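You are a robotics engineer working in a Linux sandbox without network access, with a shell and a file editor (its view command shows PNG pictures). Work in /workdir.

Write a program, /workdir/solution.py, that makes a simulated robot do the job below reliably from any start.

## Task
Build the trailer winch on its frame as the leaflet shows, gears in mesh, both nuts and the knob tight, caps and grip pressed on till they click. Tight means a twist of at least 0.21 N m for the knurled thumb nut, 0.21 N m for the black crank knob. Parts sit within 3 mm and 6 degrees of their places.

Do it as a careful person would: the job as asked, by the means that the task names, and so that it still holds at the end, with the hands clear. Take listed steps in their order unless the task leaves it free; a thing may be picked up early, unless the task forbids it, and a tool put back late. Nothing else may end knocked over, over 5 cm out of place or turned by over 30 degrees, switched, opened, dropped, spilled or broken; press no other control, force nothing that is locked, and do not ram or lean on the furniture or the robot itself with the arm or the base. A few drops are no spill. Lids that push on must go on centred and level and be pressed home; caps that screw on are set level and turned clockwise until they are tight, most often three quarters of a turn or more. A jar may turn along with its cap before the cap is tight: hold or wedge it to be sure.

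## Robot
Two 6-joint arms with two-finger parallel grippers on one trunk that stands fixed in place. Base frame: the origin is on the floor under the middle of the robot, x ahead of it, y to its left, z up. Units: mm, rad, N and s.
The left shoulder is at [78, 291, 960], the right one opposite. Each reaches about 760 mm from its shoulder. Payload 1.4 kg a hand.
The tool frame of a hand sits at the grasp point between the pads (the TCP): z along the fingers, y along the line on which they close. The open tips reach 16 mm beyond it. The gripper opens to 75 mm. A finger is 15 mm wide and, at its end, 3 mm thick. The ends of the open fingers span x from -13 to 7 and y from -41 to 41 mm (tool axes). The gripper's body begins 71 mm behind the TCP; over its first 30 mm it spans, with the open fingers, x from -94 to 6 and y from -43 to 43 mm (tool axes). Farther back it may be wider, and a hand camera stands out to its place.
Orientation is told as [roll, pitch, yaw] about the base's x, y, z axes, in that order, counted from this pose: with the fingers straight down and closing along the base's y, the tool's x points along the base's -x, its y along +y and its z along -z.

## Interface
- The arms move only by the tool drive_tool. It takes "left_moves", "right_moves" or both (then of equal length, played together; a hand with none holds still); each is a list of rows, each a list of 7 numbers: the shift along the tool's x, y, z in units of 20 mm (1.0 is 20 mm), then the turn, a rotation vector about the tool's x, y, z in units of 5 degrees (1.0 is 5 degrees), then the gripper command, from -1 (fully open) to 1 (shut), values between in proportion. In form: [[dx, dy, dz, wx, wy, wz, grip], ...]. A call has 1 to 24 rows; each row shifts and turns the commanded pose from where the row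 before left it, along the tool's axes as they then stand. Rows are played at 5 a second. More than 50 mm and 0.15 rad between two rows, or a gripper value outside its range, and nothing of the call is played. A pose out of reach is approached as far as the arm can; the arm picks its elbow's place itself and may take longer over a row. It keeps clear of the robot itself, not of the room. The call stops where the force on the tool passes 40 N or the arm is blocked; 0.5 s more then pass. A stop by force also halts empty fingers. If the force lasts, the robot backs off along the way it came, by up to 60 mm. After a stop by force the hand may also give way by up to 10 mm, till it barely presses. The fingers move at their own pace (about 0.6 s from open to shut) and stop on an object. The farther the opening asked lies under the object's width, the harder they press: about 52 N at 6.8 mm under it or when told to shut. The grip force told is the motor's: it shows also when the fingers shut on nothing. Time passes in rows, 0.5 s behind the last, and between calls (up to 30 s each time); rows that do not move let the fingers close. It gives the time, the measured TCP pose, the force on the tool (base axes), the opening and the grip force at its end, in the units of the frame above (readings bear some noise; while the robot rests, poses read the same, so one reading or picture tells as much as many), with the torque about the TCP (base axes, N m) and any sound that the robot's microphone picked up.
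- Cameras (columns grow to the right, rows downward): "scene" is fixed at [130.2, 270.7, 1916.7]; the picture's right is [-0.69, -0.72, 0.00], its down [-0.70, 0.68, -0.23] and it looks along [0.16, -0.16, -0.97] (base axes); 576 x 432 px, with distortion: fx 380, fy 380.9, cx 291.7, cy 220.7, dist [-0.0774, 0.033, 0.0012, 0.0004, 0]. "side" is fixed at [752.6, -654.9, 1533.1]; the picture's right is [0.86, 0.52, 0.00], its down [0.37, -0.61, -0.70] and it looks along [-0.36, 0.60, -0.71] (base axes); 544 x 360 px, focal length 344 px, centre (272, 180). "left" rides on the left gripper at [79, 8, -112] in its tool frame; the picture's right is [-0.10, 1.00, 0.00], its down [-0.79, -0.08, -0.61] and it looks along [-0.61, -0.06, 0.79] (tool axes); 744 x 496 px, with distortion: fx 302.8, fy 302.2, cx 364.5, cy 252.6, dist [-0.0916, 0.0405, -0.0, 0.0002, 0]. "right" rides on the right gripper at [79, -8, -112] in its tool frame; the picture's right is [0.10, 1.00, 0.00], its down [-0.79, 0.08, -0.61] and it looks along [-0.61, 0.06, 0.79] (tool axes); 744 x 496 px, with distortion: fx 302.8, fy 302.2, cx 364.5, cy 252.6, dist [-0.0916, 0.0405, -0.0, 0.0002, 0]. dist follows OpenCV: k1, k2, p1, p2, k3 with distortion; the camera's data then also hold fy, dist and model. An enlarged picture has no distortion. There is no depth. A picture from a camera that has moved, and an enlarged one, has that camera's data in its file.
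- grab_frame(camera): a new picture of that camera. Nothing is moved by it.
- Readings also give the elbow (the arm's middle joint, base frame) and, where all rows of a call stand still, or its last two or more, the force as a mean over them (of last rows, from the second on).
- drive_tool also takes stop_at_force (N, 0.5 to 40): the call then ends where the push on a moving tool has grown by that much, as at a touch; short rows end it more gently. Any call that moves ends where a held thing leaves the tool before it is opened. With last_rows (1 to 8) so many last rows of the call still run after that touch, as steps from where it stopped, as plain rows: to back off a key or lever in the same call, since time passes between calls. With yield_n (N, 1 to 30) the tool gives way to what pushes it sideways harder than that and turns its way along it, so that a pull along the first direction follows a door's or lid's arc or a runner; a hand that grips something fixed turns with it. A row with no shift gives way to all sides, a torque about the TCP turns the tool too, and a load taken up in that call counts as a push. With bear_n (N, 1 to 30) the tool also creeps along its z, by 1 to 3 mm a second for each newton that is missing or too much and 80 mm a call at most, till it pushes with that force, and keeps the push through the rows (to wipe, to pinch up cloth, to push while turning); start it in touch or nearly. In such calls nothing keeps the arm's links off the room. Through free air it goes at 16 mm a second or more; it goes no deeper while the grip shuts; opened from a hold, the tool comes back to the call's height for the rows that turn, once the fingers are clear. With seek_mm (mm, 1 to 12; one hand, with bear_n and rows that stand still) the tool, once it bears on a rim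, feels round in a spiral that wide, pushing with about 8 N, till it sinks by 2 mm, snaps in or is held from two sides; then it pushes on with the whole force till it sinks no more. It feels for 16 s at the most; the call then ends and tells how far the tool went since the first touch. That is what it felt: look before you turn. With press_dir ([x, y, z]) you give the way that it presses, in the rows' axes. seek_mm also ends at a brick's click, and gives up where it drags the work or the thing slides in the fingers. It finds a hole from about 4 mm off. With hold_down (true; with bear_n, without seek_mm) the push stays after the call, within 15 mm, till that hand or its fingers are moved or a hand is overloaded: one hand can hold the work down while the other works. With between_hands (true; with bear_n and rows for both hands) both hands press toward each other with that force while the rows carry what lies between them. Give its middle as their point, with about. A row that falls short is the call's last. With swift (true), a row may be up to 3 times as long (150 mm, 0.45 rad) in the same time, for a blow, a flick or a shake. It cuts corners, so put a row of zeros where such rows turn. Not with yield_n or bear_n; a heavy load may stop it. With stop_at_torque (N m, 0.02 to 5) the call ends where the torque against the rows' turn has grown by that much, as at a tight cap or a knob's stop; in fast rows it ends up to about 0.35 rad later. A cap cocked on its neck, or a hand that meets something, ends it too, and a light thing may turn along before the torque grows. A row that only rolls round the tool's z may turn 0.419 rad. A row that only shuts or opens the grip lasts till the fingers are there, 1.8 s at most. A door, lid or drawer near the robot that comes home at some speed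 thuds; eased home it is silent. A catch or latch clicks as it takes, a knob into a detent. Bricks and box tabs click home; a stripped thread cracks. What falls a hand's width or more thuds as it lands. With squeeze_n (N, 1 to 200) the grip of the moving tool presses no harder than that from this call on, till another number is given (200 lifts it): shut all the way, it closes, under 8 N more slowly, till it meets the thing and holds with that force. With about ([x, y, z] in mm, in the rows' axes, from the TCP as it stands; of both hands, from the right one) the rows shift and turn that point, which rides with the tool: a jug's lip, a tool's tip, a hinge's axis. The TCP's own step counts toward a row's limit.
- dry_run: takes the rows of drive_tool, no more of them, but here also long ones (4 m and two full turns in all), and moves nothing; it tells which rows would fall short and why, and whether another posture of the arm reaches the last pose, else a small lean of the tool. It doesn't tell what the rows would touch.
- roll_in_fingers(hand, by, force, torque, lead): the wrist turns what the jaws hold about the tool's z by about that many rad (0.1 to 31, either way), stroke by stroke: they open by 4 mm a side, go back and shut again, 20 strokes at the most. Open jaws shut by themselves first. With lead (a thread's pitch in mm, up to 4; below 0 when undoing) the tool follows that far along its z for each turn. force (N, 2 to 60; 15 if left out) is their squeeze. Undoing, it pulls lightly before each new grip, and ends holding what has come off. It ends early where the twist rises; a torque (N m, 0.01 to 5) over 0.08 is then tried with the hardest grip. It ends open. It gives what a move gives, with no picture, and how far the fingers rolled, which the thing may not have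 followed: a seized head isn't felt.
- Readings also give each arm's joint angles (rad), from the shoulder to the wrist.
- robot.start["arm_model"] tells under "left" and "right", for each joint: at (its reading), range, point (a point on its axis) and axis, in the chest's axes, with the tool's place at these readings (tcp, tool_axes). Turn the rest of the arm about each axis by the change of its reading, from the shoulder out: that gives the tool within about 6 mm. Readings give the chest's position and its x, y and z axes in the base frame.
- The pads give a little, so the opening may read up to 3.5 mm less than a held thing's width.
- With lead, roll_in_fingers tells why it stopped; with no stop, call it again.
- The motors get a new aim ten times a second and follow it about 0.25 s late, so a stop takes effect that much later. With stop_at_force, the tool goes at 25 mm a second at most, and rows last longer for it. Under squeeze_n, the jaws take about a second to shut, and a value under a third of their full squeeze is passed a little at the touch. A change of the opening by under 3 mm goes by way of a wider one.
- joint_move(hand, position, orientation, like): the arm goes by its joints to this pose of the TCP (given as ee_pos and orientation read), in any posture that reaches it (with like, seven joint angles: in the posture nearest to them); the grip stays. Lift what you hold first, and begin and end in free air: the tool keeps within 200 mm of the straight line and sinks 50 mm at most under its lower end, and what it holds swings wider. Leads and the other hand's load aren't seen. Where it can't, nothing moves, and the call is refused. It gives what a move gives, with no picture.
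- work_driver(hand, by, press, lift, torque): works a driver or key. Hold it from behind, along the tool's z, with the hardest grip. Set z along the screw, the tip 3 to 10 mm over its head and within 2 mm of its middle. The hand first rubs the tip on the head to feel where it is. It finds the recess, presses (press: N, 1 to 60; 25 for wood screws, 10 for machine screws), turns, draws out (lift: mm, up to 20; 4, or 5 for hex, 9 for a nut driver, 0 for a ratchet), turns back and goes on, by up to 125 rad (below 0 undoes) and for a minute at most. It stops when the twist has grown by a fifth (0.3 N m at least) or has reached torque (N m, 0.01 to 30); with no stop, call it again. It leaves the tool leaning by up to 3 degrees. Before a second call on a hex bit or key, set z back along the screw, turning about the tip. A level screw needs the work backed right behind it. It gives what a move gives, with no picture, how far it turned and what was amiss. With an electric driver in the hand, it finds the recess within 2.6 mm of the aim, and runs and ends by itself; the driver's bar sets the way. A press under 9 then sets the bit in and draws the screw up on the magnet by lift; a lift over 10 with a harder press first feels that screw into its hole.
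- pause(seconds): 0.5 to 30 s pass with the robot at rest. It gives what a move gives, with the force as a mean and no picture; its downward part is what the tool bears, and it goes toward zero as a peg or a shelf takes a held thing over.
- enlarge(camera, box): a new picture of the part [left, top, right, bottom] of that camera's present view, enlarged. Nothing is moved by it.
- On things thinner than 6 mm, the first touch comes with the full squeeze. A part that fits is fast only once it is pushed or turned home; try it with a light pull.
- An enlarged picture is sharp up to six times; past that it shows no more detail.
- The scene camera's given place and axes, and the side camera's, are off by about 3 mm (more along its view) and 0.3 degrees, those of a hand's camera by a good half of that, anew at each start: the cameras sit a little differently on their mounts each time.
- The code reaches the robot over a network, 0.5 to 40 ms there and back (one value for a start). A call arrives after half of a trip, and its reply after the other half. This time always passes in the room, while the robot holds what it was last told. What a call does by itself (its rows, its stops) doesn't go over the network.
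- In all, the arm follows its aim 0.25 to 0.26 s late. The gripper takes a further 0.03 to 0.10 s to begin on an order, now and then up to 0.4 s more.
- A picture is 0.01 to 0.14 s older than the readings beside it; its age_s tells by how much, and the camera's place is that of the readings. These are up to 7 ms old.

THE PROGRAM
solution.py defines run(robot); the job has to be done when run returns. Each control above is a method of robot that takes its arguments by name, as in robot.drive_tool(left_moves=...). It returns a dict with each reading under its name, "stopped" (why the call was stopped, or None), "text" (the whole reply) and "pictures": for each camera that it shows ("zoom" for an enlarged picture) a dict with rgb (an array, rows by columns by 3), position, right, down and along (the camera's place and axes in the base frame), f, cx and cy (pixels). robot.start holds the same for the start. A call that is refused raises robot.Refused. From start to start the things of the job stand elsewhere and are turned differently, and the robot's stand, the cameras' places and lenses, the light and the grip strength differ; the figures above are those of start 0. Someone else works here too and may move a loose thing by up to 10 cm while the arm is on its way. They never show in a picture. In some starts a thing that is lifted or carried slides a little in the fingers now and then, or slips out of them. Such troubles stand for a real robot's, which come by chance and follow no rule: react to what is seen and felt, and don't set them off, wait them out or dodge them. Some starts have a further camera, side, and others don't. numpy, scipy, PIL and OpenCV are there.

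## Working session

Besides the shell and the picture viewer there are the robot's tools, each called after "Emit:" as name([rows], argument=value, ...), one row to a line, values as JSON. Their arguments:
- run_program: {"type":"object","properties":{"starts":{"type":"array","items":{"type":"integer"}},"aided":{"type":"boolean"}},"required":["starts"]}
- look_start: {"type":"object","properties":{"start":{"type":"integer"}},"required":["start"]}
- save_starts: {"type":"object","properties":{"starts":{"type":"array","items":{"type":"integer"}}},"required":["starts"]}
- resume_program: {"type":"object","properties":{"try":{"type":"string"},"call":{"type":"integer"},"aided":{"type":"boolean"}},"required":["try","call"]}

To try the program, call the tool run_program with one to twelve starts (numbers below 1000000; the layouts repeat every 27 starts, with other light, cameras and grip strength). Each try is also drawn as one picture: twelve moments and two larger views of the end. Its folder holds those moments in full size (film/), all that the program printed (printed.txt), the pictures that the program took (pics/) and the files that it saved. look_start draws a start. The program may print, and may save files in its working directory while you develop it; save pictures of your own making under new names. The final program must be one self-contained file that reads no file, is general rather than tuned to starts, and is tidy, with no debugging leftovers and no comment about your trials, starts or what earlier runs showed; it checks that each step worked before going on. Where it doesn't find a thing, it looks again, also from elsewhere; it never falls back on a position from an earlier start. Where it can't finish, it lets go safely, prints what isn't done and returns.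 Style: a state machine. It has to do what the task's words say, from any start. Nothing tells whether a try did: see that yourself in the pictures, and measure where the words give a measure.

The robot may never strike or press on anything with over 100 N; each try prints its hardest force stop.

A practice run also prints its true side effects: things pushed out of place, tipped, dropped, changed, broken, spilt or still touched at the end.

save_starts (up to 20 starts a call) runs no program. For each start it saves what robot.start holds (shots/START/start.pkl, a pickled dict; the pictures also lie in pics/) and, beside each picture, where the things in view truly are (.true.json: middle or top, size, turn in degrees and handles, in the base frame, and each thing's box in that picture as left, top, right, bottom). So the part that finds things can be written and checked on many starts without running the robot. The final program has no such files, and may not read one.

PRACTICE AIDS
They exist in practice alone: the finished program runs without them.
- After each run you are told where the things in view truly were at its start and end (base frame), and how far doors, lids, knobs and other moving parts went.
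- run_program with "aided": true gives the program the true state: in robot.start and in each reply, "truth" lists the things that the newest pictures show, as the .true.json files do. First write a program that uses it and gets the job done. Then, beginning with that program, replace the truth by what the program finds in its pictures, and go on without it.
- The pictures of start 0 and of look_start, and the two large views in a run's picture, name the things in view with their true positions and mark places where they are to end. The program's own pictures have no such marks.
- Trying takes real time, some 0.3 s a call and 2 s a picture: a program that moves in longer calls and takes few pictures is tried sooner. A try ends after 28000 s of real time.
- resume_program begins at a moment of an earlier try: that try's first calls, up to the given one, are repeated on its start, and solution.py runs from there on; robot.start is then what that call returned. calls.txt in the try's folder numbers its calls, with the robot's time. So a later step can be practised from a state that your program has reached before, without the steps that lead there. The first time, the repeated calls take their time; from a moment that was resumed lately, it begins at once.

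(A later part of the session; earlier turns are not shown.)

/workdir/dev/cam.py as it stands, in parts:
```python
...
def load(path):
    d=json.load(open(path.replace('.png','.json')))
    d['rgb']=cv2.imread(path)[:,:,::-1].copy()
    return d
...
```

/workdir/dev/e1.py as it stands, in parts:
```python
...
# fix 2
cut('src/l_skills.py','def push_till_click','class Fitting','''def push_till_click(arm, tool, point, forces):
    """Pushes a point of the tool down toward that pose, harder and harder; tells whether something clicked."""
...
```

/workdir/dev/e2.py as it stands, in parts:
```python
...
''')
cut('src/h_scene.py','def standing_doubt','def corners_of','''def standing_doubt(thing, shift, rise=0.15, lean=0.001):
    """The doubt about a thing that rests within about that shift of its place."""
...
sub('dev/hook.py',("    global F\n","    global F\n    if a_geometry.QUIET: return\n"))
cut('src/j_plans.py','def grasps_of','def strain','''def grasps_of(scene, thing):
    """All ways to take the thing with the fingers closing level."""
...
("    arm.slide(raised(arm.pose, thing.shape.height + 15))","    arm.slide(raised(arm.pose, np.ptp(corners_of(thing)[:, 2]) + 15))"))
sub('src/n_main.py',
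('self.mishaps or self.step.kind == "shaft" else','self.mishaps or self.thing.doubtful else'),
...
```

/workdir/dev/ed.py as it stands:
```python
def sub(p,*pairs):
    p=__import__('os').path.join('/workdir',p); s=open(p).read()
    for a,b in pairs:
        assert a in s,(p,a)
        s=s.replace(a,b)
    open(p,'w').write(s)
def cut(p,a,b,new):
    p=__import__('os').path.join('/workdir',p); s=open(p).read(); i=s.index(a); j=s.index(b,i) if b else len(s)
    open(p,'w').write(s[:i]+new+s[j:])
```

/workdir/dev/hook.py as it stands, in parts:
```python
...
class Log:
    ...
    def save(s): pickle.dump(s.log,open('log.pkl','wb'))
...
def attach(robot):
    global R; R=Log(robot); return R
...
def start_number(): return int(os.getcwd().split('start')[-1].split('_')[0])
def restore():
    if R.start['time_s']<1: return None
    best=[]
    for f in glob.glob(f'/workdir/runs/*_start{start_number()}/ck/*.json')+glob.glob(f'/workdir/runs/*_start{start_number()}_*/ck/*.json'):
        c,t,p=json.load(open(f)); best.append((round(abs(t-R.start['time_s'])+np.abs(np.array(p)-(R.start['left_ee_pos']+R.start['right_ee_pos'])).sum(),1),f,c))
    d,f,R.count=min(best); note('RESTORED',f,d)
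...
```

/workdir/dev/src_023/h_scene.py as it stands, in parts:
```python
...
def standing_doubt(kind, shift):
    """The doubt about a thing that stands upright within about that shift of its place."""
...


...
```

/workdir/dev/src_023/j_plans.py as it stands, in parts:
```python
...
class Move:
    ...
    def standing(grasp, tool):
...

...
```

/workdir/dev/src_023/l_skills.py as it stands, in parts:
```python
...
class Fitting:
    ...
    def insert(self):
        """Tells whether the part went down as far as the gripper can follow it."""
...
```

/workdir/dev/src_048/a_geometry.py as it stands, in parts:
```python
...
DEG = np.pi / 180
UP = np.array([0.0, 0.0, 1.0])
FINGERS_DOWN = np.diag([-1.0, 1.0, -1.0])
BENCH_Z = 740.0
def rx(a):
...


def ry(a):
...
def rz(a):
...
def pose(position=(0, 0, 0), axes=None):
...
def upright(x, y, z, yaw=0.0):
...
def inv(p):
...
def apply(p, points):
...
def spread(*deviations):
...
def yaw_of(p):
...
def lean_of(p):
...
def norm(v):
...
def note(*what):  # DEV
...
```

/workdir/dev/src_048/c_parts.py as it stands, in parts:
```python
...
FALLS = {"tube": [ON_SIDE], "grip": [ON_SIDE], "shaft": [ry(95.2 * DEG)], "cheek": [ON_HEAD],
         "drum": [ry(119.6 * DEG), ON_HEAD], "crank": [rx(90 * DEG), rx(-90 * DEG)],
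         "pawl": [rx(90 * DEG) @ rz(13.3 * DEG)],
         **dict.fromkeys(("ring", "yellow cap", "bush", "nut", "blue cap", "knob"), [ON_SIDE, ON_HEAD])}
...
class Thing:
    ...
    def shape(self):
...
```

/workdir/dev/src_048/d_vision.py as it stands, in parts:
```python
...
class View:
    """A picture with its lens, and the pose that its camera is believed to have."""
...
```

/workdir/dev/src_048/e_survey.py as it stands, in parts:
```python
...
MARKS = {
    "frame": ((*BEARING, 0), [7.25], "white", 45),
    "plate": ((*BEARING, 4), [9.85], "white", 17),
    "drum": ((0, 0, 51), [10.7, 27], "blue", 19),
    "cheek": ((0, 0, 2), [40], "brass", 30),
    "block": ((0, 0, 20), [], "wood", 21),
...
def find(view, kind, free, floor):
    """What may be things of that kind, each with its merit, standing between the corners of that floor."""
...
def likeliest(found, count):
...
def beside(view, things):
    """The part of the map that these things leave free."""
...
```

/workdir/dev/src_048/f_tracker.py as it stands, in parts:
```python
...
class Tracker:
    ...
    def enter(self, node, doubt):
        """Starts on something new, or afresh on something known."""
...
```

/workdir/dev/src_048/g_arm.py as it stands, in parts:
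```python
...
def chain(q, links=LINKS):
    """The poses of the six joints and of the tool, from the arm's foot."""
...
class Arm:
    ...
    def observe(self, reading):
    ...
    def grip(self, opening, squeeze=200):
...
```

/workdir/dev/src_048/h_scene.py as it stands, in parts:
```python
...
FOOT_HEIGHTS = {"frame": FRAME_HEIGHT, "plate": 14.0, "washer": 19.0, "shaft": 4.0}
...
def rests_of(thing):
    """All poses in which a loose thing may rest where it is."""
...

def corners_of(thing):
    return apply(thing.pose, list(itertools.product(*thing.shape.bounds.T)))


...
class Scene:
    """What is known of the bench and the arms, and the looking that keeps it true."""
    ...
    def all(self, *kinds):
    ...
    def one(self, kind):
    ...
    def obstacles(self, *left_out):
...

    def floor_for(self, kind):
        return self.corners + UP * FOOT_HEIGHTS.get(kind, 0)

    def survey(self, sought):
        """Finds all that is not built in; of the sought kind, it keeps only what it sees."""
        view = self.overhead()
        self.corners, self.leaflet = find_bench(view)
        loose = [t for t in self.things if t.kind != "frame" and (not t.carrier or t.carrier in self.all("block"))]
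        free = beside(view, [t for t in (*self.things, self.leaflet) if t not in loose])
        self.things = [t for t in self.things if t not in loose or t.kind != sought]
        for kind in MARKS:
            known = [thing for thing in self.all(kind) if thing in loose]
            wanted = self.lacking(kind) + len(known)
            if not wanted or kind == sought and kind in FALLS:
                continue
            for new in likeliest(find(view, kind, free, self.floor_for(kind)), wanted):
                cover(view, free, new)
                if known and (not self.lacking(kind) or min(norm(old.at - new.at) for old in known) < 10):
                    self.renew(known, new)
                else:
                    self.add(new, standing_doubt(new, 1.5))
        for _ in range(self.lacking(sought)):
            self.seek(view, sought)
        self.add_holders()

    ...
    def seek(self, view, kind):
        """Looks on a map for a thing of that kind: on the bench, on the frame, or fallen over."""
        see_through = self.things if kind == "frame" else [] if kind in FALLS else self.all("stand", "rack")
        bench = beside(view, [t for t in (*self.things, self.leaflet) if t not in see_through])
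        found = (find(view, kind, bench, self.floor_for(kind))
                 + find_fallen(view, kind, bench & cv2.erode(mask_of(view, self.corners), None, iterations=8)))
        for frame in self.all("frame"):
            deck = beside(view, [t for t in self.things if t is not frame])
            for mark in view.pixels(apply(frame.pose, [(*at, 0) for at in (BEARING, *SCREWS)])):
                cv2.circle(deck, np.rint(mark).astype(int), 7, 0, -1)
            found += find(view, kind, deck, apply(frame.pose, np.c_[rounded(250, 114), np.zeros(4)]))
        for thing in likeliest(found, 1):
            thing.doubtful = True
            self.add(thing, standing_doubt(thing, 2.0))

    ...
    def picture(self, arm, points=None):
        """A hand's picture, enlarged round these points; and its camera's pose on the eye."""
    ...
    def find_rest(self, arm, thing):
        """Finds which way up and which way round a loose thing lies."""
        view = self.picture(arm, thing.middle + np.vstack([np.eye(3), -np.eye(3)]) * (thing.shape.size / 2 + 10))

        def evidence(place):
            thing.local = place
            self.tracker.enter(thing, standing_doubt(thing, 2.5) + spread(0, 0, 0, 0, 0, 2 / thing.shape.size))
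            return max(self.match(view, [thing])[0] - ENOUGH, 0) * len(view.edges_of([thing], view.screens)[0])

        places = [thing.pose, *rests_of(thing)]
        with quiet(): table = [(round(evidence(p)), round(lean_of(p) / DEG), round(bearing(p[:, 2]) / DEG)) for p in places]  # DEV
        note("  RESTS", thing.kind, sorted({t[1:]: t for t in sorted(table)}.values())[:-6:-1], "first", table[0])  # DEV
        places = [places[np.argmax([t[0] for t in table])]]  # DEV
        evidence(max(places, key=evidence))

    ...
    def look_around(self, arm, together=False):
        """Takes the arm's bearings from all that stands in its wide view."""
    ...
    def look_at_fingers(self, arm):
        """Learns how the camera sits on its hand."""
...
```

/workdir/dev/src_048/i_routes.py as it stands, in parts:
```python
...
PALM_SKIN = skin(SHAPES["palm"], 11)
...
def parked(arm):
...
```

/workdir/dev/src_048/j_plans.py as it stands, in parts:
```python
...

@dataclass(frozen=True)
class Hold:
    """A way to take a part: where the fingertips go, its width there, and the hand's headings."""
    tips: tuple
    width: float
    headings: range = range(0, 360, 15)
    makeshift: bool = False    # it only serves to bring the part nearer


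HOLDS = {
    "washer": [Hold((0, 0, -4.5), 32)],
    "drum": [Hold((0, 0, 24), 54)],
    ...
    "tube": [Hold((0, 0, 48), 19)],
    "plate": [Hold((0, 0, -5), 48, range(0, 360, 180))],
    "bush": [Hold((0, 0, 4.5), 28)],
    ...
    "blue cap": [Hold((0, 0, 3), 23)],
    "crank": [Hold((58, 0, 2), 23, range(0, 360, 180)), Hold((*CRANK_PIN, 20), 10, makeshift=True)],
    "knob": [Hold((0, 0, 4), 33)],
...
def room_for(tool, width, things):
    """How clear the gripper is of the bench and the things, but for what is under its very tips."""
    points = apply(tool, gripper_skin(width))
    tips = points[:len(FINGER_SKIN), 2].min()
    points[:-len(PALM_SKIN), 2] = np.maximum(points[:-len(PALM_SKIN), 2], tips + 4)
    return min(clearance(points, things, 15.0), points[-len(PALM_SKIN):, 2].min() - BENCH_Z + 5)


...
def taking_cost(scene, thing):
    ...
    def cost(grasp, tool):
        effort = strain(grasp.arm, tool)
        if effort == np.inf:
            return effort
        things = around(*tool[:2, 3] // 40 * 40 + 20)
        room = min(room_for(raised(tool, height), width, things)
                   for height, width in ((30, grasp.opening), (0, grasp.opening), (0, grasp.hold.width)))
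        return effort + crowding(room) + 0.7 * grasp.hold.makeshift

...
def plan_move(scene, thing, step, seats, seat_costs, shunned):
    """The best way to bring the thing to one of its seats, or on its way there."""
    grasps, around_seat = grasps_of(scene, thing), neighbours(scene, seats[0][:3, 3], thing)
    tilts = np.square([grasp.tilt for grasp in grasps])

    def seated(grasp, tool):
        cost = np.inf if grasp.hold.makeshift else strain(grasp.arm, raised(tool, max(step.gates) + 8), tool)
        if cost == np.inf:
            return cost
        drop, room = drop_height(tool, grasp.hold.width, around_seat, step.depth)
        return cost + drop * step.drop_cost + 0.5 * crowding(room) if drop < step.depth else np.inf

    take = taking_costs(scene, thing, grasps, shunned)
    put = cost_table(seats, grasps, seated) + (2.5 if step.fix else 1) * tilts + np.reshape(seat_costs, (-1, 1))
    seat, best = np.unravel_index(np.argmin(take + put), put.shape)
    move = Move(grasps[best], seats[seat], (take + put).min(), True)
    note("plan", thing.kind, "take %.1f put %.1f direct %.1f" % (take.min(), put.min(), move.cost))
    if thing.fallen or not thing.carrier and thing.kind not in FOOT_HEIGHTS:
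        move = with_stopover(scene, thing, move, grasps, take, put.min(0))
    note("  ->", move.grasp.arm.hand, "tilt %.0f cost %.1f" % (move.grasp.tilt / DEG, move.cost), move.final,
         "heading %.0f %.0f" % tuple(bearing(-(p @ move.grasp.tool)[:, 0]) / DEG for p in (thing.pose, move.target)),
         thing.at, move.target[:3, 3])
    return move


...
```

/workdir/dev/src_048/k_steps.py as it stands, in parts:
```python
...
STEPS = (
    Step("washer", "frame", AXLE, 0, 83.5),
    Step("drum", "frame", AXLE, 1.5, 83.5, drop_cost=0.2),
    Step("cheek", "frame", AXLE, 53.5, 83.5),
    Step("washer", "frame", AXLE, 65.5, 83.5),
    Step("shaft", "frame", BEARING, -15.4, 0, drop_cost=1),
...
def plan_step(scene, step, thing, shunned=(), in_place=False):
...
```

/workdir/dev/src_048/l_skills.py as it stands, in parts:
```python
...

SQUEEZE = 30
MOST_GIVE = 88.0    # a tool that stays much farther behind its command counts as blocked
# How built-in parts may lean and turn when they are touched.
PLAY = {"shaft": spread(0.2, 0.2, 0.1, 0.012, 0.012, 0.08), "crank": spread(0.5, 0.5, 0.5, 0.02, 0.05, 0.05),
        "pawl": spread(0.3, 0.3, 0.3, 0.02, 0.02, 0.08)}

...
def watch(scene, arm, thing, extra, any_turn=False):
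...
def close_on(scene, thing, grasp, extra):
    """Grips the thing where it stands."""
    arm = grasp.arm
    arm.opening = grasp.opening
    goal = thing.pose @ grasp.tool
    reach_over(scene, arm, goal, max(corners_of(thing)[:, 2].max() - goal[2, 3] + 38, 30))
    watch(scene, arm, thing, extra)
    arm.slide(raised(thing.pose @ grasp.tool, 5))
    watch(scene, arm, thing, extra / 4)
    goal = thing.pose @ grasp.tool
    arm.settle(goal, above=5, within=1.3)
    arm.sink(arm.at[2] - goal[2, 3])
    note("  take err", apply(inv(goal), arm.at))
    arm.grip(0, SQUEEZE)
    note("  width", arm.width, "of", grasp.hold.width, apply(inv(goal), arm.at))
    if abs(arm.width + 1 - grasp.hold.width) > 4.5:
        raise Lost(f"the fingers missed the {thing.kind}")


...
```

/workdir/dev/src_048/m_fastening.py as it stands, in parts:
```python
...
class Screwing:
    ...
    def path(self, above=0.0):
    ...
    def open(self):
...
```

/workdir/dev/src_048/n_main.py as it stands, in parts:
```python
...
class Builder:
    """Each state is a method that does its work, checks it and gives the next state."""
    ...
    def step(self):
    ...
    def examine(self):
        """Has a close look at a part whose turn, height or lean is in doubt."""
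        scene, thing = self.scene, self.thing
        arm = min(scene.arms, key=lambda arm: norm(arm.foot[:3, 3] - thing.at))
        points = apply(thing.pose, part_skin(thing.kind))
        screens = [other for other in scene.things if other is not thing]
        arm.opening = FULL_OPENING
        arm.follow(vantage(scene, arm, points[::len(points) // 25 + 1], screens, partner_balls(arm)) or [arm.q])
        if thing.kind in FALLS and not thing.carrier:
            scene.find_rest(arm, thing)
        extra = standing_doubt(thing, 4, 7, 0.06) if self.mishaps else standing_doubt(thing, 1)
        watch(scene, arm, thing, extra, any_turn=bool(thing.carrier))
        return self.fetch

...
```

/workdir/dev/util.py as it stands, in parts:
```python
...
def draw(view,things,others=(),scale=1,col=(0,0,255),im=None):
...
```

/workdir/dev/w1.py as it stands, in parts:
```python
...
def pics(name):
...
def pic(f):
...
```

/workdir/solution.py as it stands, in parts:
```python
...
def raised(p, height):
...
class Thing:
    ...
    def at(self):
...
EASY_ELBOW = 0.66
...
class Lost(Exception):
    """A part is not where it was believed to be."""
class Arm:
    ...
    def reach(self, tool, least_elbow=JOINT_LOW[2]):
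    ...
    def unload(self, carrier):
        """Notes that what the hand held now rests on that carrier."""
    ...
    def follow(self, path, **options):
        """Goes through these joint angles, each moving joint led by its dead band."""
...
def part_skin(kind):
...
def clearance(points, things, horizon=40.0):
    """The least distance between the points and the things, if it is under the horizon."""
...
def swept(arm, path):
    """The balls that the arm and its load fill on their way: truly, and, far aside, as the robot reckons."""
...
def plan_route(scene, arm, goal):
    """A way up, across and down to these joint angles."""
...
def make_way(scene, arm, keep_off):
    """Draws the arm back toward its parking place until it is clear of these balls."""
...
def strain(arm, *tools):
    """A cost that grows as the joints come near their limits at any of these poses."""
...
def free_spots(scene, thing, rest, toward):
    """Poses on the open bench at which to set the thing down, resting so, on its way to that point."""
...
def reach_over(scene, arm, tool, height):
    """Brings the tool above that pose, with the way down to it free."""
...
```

```bash
cd /workdir/dev && python3 - <<'E'
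from ed import *
sub('src/h_scene.py',
('''def corners_of(thing):''','''def leanings_of(plate, eye):
    """Poses in which the plate may lie across other things, all much alike from that eye."""
    mark = np.array(MARKS["plate"][0])
    sight = apply(plate.pose, mark) - eye
    for height, slope, turn in itertools.product(range(4, 125, 15), range(-30, 31, 10), (0, np.pi)):
        axes = rz(yaw_of(plate.pose) + turn) @ ry(slope * DEG)
        place = pose(eye + sight * (BENCH_Z + height - eye[2]) / sight[2] - axes @ mark, axes)
        if Thing("plate", place).floor > BENCH_Z - 12:
            yield place


def corners_of(thing):'''),
('''    def floor_for(self, kind):
        return self.corners + UP * FOOT_HEIGHTS.get(kind, 0)
''','''    def standing(self, view, kind, free, astray):
        """What may be upright things of that kind. A plate that has gone astray may lie on anything."""
        heights = [FOOT_HEIGHTS.get(kind, 0)]
        if kind == "plate" and astray:
            free, heights = beside(view, [self.leaflet]), range(0, 121, 15)
        return [found for height in heights for found in find(view, kind, free, self.corners + UP * height)]
'''),
('likeliest(find(view, kind, free, self.floor_for(kind)), wanted)','likeliest(self.standing(view, kind, free, kind == sought), wanted)'),
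('(find(view, kind, bench, self.floor_for(kind))','(self.standing(view, kind, bench, True)'),
('''        """Finds which way up and which way round a loose thing lies."""
        view = self.picture(arm, thing.middle + np.vstack([np.eye(3), -np.eye(3)]) * (thing.shape.size / 2 + 10))
''','''        """Finds which way up, which way round and on what a loose thing lies."""
        view = self.picture(arm, thing.middle + np.vstack([np.eye(3), -np.eye(3)]) * (thing.shape.size / 2 + 10))
        eye = np.array(self.robot.start["pictures"]["scene"]["position"])
        rests, play = (leanings_of(thing, eye), (3, 5, 0.07)) if thing.kind == "plate" else (rests_of(thing), (2.5,))
'''),
('standing_doubt(thing, 2.5) + spread','standing_doubt(thing, *play) + spread'),
('places = [thing.pose, *rests_of(thing)]','places = [thing.pose, *rests]'),
)
sub('src/n_main.py',('if thing.kind in FALLS and not thing.carrier:','if thing.kind in (*FALLS, "plate") and not thing.carrier:'))
sub('src/j_plans.py',
('''@dataclass(frozen=True)
class Hold:''','''SQUEEZE = 30


@dataclass(frozen=True)
class Hold:'''),
('''    makeshift: bool = False    # it only serves to bring the part nearer
''','''    makeshift: bool = False    # it only serves to bring the part nearer
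    cost: float = 0.0
    squeeze: float = SQUEEZE
'''),
('[Hold((0, 0, -4.5), 32)]','[Hold((0, 0, -4.5), 32), Hold((0, 0, -1.2), 32, cost=6)]'),
('''[Hold((0, 0, -5), 48, range(0, 360, 180))],''','''[Hold((x, 0, z), 48, range(0, 360, 180), cost=cost + abs(x) ** 0.5, squeeze=SQUEEZE + abs(x))
              for z, cost in ((-5, 0), (-1.2, 5)) for x in range(-90, 91, 30)],'''),
('10, makeshift=True)','10, makeshift=True, cost=0.7)'),
('0.7 * grasp.hold.makeshift','grasp.hold.cost'),
('''    points[:-len(PALM_SKIN), 2] = np.maximum(''','''    if tips < BENCH_Z - 2.8:
        return 0.0
    points[:-len(PALM_SKIN), 2] = np.maximum('''),
('if thing.fallen or not thing.carrier and thing.kind not in FOOT_HEIGHTS:','if thing.fallen or not thing.carrier and (thing.kind not in FOOT_HEIGHTS or move.cost == np.inf):'),
)
sub('src/l_skills.py',('SQUEEZE = 30\n',''),('arm.grip(0, SQUEEZE)\n    note("  width"','arm.grip(0, grasp.hold.squeeze)\n    note("  width"'))
E
grep -n "floor_for\|\.standing\b\|SQUEEZE\|HOLDS" ../src/*.py | cut -c1-150; cat fake.py | head -80
```

```text
../src/h_scene.py:128:            for new in likeliest(self.standing(view, kind, free, kind == sought), wanted):
../src/h_scene.py:149:        found = (self.standing(view, kind, bench, True)
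../src/j_plans.py:6:SQUEEZE = 30
../src/j_plans.py:17:    squeeze: float = SQUEEZE
../src/j_plans.py:20:HOLDS = {
../src/j_plans.py:29:    "plate": [Hold((x, 0, z), 48, range(0, 360, 180), cost=cost + abs(x) ** 0.5, squeeze=SQUEEZE + abs(x))
../src/j_plans.py:91:    holds = HOLDS[thing.kind]
../src/k_steps.py:60:LEVERS = {"pawl": Lever("pawl", PAWL_YAW, 4.5 * DEG, HOLDS["pawl"][1]),
../src/k_steps.py:61:          "grip": Lever("crank", 0.0, 1.5 * DEG, HOLDS["grip"][0])}
../src/l_skills.py:111:    arm.opening, arm.squeeze = 0, SQUEEZE
../src/m_fastening.py:33:    arm.opening, arm.squeeze, tip = 0, SQUEEZE, apply(inv(tool), top)
../src/m_fastening.py:70:    hold, seat = HOLDS[thing.kind][0], seat_of(scene, step)
../src/m_fastening.py:112:        self.width = HOLDS[thing.kind][0].width
"""Kinematic stand-in for the robot with vision stubbed: smoke test of the control flow."""
import sys; sys.path[:0]=['/workdir/src','/workdir/dev']
import hook,pickle,time,a_geometry,types,os
os.chdir('/tmp'); LOG=open('/tmp/fake.txt','w')
a_geometry.note=lambda *a:print('[%.0f]'%R.t,*a,file=LOG,flush=True); a_geometry.show=lambda *a:0; a_geometry.checkpoint=lambda o,l:a_geometry.note('CK',l)
from n_main import *
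class Fake:
    class Refused(Exception): pass
    def __init__(s,n):
        s.start=pickle.load(open(f'/workdir/shots/{n}/start.pkl','rb')); s.r=dict(s.start); s.P={}; s.t=0; s.pics=0; s.k=0
        for h in SIDES: r,p,y=s.r[h+'_orientation']; s.P[h]=pose(s.r[h+'_ee_pos'],rz(y)@ry(p)@rx(r)@FINGERS_DOWN)
        s.Q={h:s.q(h) for h in SIDES}
    def q(s,h): return joints_for(inv(pose((60,300*SIDES[h],960)))@s.P[h])
    def out(s):
        for h,q in s.Q.items(): P=pose((60,300*SIDES[h],960))@chain(q)[-1]; s.r[h+'_ee_pos']=list(P[:3,3]); s.r[h+'_orientation']=list(Rotation.from_matrix(P[:3,:3]@FINGERS_DOWN).as_euler('xyz'))
        return dict(s.r,stopped=None,text='heard: snap'*(s.k%3==0))
    def joint_move(s,hand,position,orientation,like=None):
        r,p,y=orientation; s.P[hand]=pose(position,rz(y)@ry(p)@rx(r)@FINGERS_DOWN); return s.out()
    def dry_run(s,**k): return dict(text='')
    def pause(s,seconds): return s.out()
    def drive_tool(s,squeeze_n=0,**k):
        for h in SIDES:
            rows=k.get(h+'_moves')
            if not rows: continue
            assert len(rows)<=24; s.t+=0.5+0.2*len(rows); s.k+=1
            for r in rows:
                assert norm(r[:3])*20<=50 and norm(r[3:6])*5*DEG<=0.15 and abs(r[6])<=1
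                s.P[h]=s.P[h]@nudge(np.array(r[:6])*np.repeat([20,5*DEG],3)); q=s.q(h); s.Q[h]=np.clip(s.Q[h],q-0.72*FRICTION,q+0.72*FRICTION)
            w=(1-r[6])*37.5; a=B.scene.arms[h=='right']
            if w<1 and B.move and norm(B.thing.at-a.at)<(150 if B.thing.kind!='knob' else 60): w=B.move.grasp.hold.width-1
            if w<1: w=9.5
            s.r[h+'_grip_width']=w; s.r[h+'_torque']=[0,0,0.6*(s.k%7>3)]
        return s.out()
def survey(sc,*a):
    if not sc.things:
        T,sc.corners=pickle.load(open(f'/workdir/dev/worlds/world{N}.pkl','rb')); sc.leaflet=T[0]
        for t in T[1:-1]: sc.add(t,standing_doubt(t,1))
        sc.add_holders()
    return []
def picture(*a): R.pics+=1
Scene.survey=survey; Scene.picture=picture; Scene.sight=lambda *a,**k:0.5; Scene.aimed=lambda *a:0; Scene.find_turn=Scene.find_among=lambda *a:0
Scene.look_around=lambda *a,**k:picture() or {}; Scene.look_at_fingers=picture
import g_arm; g_arm.STIFFNESS*=1e3
for N in sys.argv[1:]:
    t=time.time(); R=Fake(N); B=Builder(R); B.run(B.survey); print(N,'left',[s.kind for s in B.todo],'sim',R.t,'pics',R.pics,'cpu',time.time()-t)
```

```bash
cd /workdir/dev && cat > y1.py <<'E'
from w1 import *
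import time,util,h_scene,j_plans,e_survey
name=sys.argv[1]; J=pics(name)
class Rb:
    class Refused(Exception): pass
    def __init__(s):
        s.i=0; st=pickle.load(open('/workdir/shots/0/start.pkl','rb')); s.start=st
        for c in('scene','left','right'):
            f=f'/workdir/runs/{name}/pics/000_{c}.json'
            if not os.path.exists(f): f=[j for j in J if j.endswith(c+'.json')][0]
            new=pic(f)
            if c!='scene':
                r,p,y=st[c+'_orientation']; P=pose(st[c+'_ee_pos'],rz(y)@ry(p)@rx(r)@FINGERS_DOWN); M=inv(P)@View(st['pictures'][c]).camera
                P=View(new).camera@inv(M); st[c+'_ee_pos']=list(P[:3,3]); st[c+'_orientation']=list(Rotation.from_matrix(P[:3,:3]@FINGERS_DOWN).as_euler('xyz'))
            st['pictures'][c]=new
    def grab_frame(s,camera): s.i+=1; assert camera in J[s.i-1],J[s.i-1]; return dict(pictures={camera:pic(J[s.i-1])})
    def enlarge(s,camera,box): s.i+=1; return dict(pictures=dict(zoom=pic(J[s.i-1])))
import os
R=Rb(); sc=Scene(R); sc.survey('washer')
for arm in sc.arms[::-1]:
    arm.width=40; sc.look_at_fingers(arm) if 0 else None; R.i+=1
    for k in range(3): sc.look_around(arm,together=True)
    arm.width=75; arm.observe(arm.foot@chain(parked(arm))[-1])
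done=[]
for st in STEPS[:10]:
    t=[t for t in sc.all(st.kind) if t not in done][0]; done.append(t); t.carrier=sc.one(st.guide); t.local=upright(*st.at,st.seat,0); sc.tracker.enter(t,spread(.3,.3,.3,.01,.01,.03))
R.i=[k for k,f in enumerate(J) if 'scene' in f and int(f.split('/')[-1].split('_')[0])>480][0]
e_survey.note=lambda *a: a[1]=='plate' and print(*a); t0=time.time()
sc.survey('plate'); P=sc.one('plate'); print(P.at,yaw_of(P.pose)/DEG,time.time()-t0,J[R.i]); i=R.i
arm=min(sc.arms,key=lambda a:norm(a.foot[:3,3]-P.at))
Rb.grab_frame=lambda s,camera: dict(pictures={camera:pic(J[i])}); Rb.enlarge=lambda s,camera,box: dict(pictures=dict(zoom=pic(J[i])))
h_scene.note=lambda *a: a_geometry.QUIET or print(*a); j_plans.note=print
sc.find_rest(arm,P); print(time.time()-t0); watch(sc,arm,P,standing_doubt(P,4,7,.06))
print(P.middle,yaw_of(P.pose)/DEG,lean_of(P.pose)/DEG,P.floor)
cv2.imwrite(f'/tmp/{name}.png',util.draw(sc.picture(arm),[P],()))
t0=time.time(); m=plan_step(sc,STEPS[10],P); print(m.grasp.hold,time.time()-t0)
E
(OMP_NUM_THREADS=1 python3 y1.py 048_start3049 > /tmp/a.txt 2>&1 &  OMP_NUM_THREADS=1 python3 y1.py 048_start3036 >/tmp/b.txt 2>&1; wait); tail -25 /tmp/a.txt /tmp/b.txt 2>/dev/null || (tail -n 25 /tmp/a.txt; tail -n 25 /tmp/b.txt)
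```

```text
find plate [0.41 0.05 0.02 0.04 0.03]
find plate [0.37 0.05 0.02 0.03 0.03]
find plate [0.33 0.05 0.02 0.04 0.03]
find plate [0.28 0.05 0.02 0.04 0.03]
find plate [0.23 0.05 0.02 0.03 0.03]
find plate [0.16 0.04 0.02 0.03 0.02]
find plate [0.15 0.03 0.02 0.03 0.02]
find plate [0.1  0.04 0.02 0.02 0.02]
find plate [0.07 0.04 0.02 0.02 0.02]
[549.85 178.69 740.  ] -52.423696693372946 36.8890745639801 /workdir/runs/048_start3049/pics/550_zoom.json
  RESTS plate [(278, 0, 0), (267, 10, -52), (48, 0, -38), (0, 30, 128), (0, 30, -52)] first (48, 0, -38)
   fit ['plate'] 766 sup 0.60 odd 19.4 [  5.1   -7.21   4.98  -0.66  -4.02 -11.57] 
   fit ['plate'] 766 sup 0.60 odd 19.4 [  5.1   -7.21   4.98  -0.66  -4.02 -11.57] 
49.11738586425781
   fit ['plate'] 766 sup 0.60 odd 19.4 [  5.1   -7.21   4.98  -0.66  -4.02 -11.57] 
   fit ['plate'] 766 sup 0.60 odd 9.4 [  5.1   -7.21   5.    -0.67  -4.01 -11.57] wide
[543.94 180.48 761.49] -51.10250677264347 12.210481573303307 739.9185921305215
plan plate take 7.0 put 0.1 direct 7.3
  -> left tilt 30 cost 7.3 True heading -47 -90 [543.51 180.48 759.53] [466.58 109.82 834.04]
Hold(tips=(30, 0, -5), width=48, headings=range(0, 360, 180), makeshift=False, cost=5.477225575051661, squeeze=60) 3.3111112117767334
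find plate [0.27 0.07 0.03 0.02]
find plate [0.23 0.07 0.03 0.02]
find plate [0.21 0.06 0.03 0.02]
find plate [0.18 0.05 0.03 0.02]
find plate [0.15 0.05 0.02 0.02]
find plate [0.1  0.05 0.02 0.02]
find plate [0.08 0.04 0.02 0.02]
find plate [0.08 0.05 0.02 0.02]
find plate [0.08 0.04 0.02 0.01]
[602.84 265.08 740.  ] -57.824840027732385 29.791512489318848 /workdir/runs/048_start3036/pics/542_zoom.json
  RESTS plate [(138, 10, -58), (116, 0, 0), (85, 10, 122), (76, 0, 25), (21, 20, 122)] first (76, 0, 25)
   fit ['plate'] 497 sup 0.53 odd 26.7 [ -1.35   0.35   1.04  -1.55  -4.02 -10.11] 
   fit ['plate'] 497 sup 0.53 odd 26.7 [ -1.35   0.35   1.04  -1.55  -4.02 -10.11] 
46.025158166885376
   fit ['plate'] 497 sup 0.53 odd 26.7 [ -1.35   0.35   1.04  -1.55  -4.02 -10.11] 
   fit ['plate'] 497 sup 0.53 odd 13.1 [ -1.34   0.36   0.98  -1.53  -4.06 -10.16] wide
[595.39 264.83 762.49] -55.17258945601553 12.484788537237753 741.3664364080126
plan plate take 17.4 put 0.1 direct 18.4
  -> left tilt 45 cost 18.4 True heading -47 -90 [594.96 264.84 760.53] [520.33 206.2  834.  ]
Hold(tips=(60, 0, -1.2), width=48, headings=range(0, 360, 180), makeshift=False, cost=12.745966692414834, squeeze=90) 3.4117727279663086
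```

```bash
cd /workdir/dev && python3 - <<'E'
from ed import *
sub('src/h_scene.py',
('''        """What may be upright things of that kind. A plate that has gone astray may lie on anything."""
        heights = [FOOT_HEIGHTS.get(kind, 0)]
        if kind == "plate" and astray:
            free, heights = beside(view, [self.leaflet]), range(0, 121, 15)
        return [found for height in heights for found in find(view, kind, free, self.corners + UP * height)]
''','''        """What may be upright things of that kind. A plate that has gone astray may lie aslant on anything."""
        if kind != "plate" or not astray:
            return find(view, kind, free, self.corners + UP * FOOT_HEIGHTS.get(kind, 0))
        return [(2 * merit, plate) for height in range(0, 121, 15)
                for merit, plate in find(view, kind, beside(view, [self.leaflet]), self.corners + UP * height)]
'''))
E
cat > drv6.py <<'E'
import sys; sys.path.insert(0,'/workdir/dev')
import hook,traceback
from n_main import *
# start: steps, where to let the last one fall (x, y, z, yaw on the frame; or share of the route)
CASES={2064:((1,8,9,10),(-50,66,105,35)),2077:((1,8,9,10),(-71,76,30,39)),2000:((8,9,10),'bench'),2001:((1,10),(-20,25,100,50)),
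       2002:((1,10),.5),2003:((1,10),.8),2004:((10,),(0,-25,100,5)),2005:((10,),'rack'),2006:((0,),'bench'),2007:((0,),(-70,25,8,0)),
       2008:((10,),'nut'),2009:((1,8,10),(-10,12,100,8))}
def run(robot):
    robot=hook.attach(robot); s=hook.start_number(); steps,where=CASES[s]
    try:
        st=hook.restore(); b,name=st or (Builder(robot),'survey')
        if not st: b.todo=[STEPS[i] for i in steps]; b.dropped=False
        real=Builder.fit
        def fit(b):
            if len(b.todo)>1 or b.dropped: return real(b)
            b.dropped=True; sc,arm,t=b.scene,b.arm,b.thing
            if isinstance(where,float):
                path=plan_route(sc,arm,arm.reach(raised(b.move.target@b.move.grasp.tool,60),EASY_ELBOW)); make_way(sc,arm.partner,swept(arm,path)); arm.follow(path[:int(len(path)*where)+1])
            else:
                if where=='bench': P=raised(min(free_spots(sc,t,np.eye(4),t.at),key=lambda p:strain(arm,p@inv(t.local))),15)
                elif where=='rack': P=t.pose@upright(25,30,0,.4)
                elif where=='nut': P=min((upright(*n.at[:2],790,y)@pose((x,0,0)) for n in sc.all('nut','knob','bush') for y in np.arange(12)*.52 for x in(-60,60)),key=lambda p:strain(arm,p@inv(t.local))+(clearance(apply(p,part_skin('plate')),sc.obstacles(t))<10)*9)
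                else: P=sc.one('frame').pose@upright(*where[:3],where[3]*DEG)
                reach_over(sc,arm,P@inv(t.local),0)
            note('LET FALL',t.at); arm.unload(None); arm.grip(75); arm.grip(75); raise Lost('test fall')
        Builder.fit=fit
        real2=Builder.inspect
        def inspect(b):
            if b.step.kind=='plate' and 9 not in steps: print('fitted'); return None
            return real2(b)
        Builder.inspect=inspect
        Builder.give_up=lambda b:None
        import n_main; n_main.PATIENCE=4
        b.run(getattr(b,name))
    except Exception: note(traceback.format_exc()); print(traceback.format_exc()[-300:])
    finally: robot.save()
E
cp drv6.py ../solution.py
```

```text
(no output)
```

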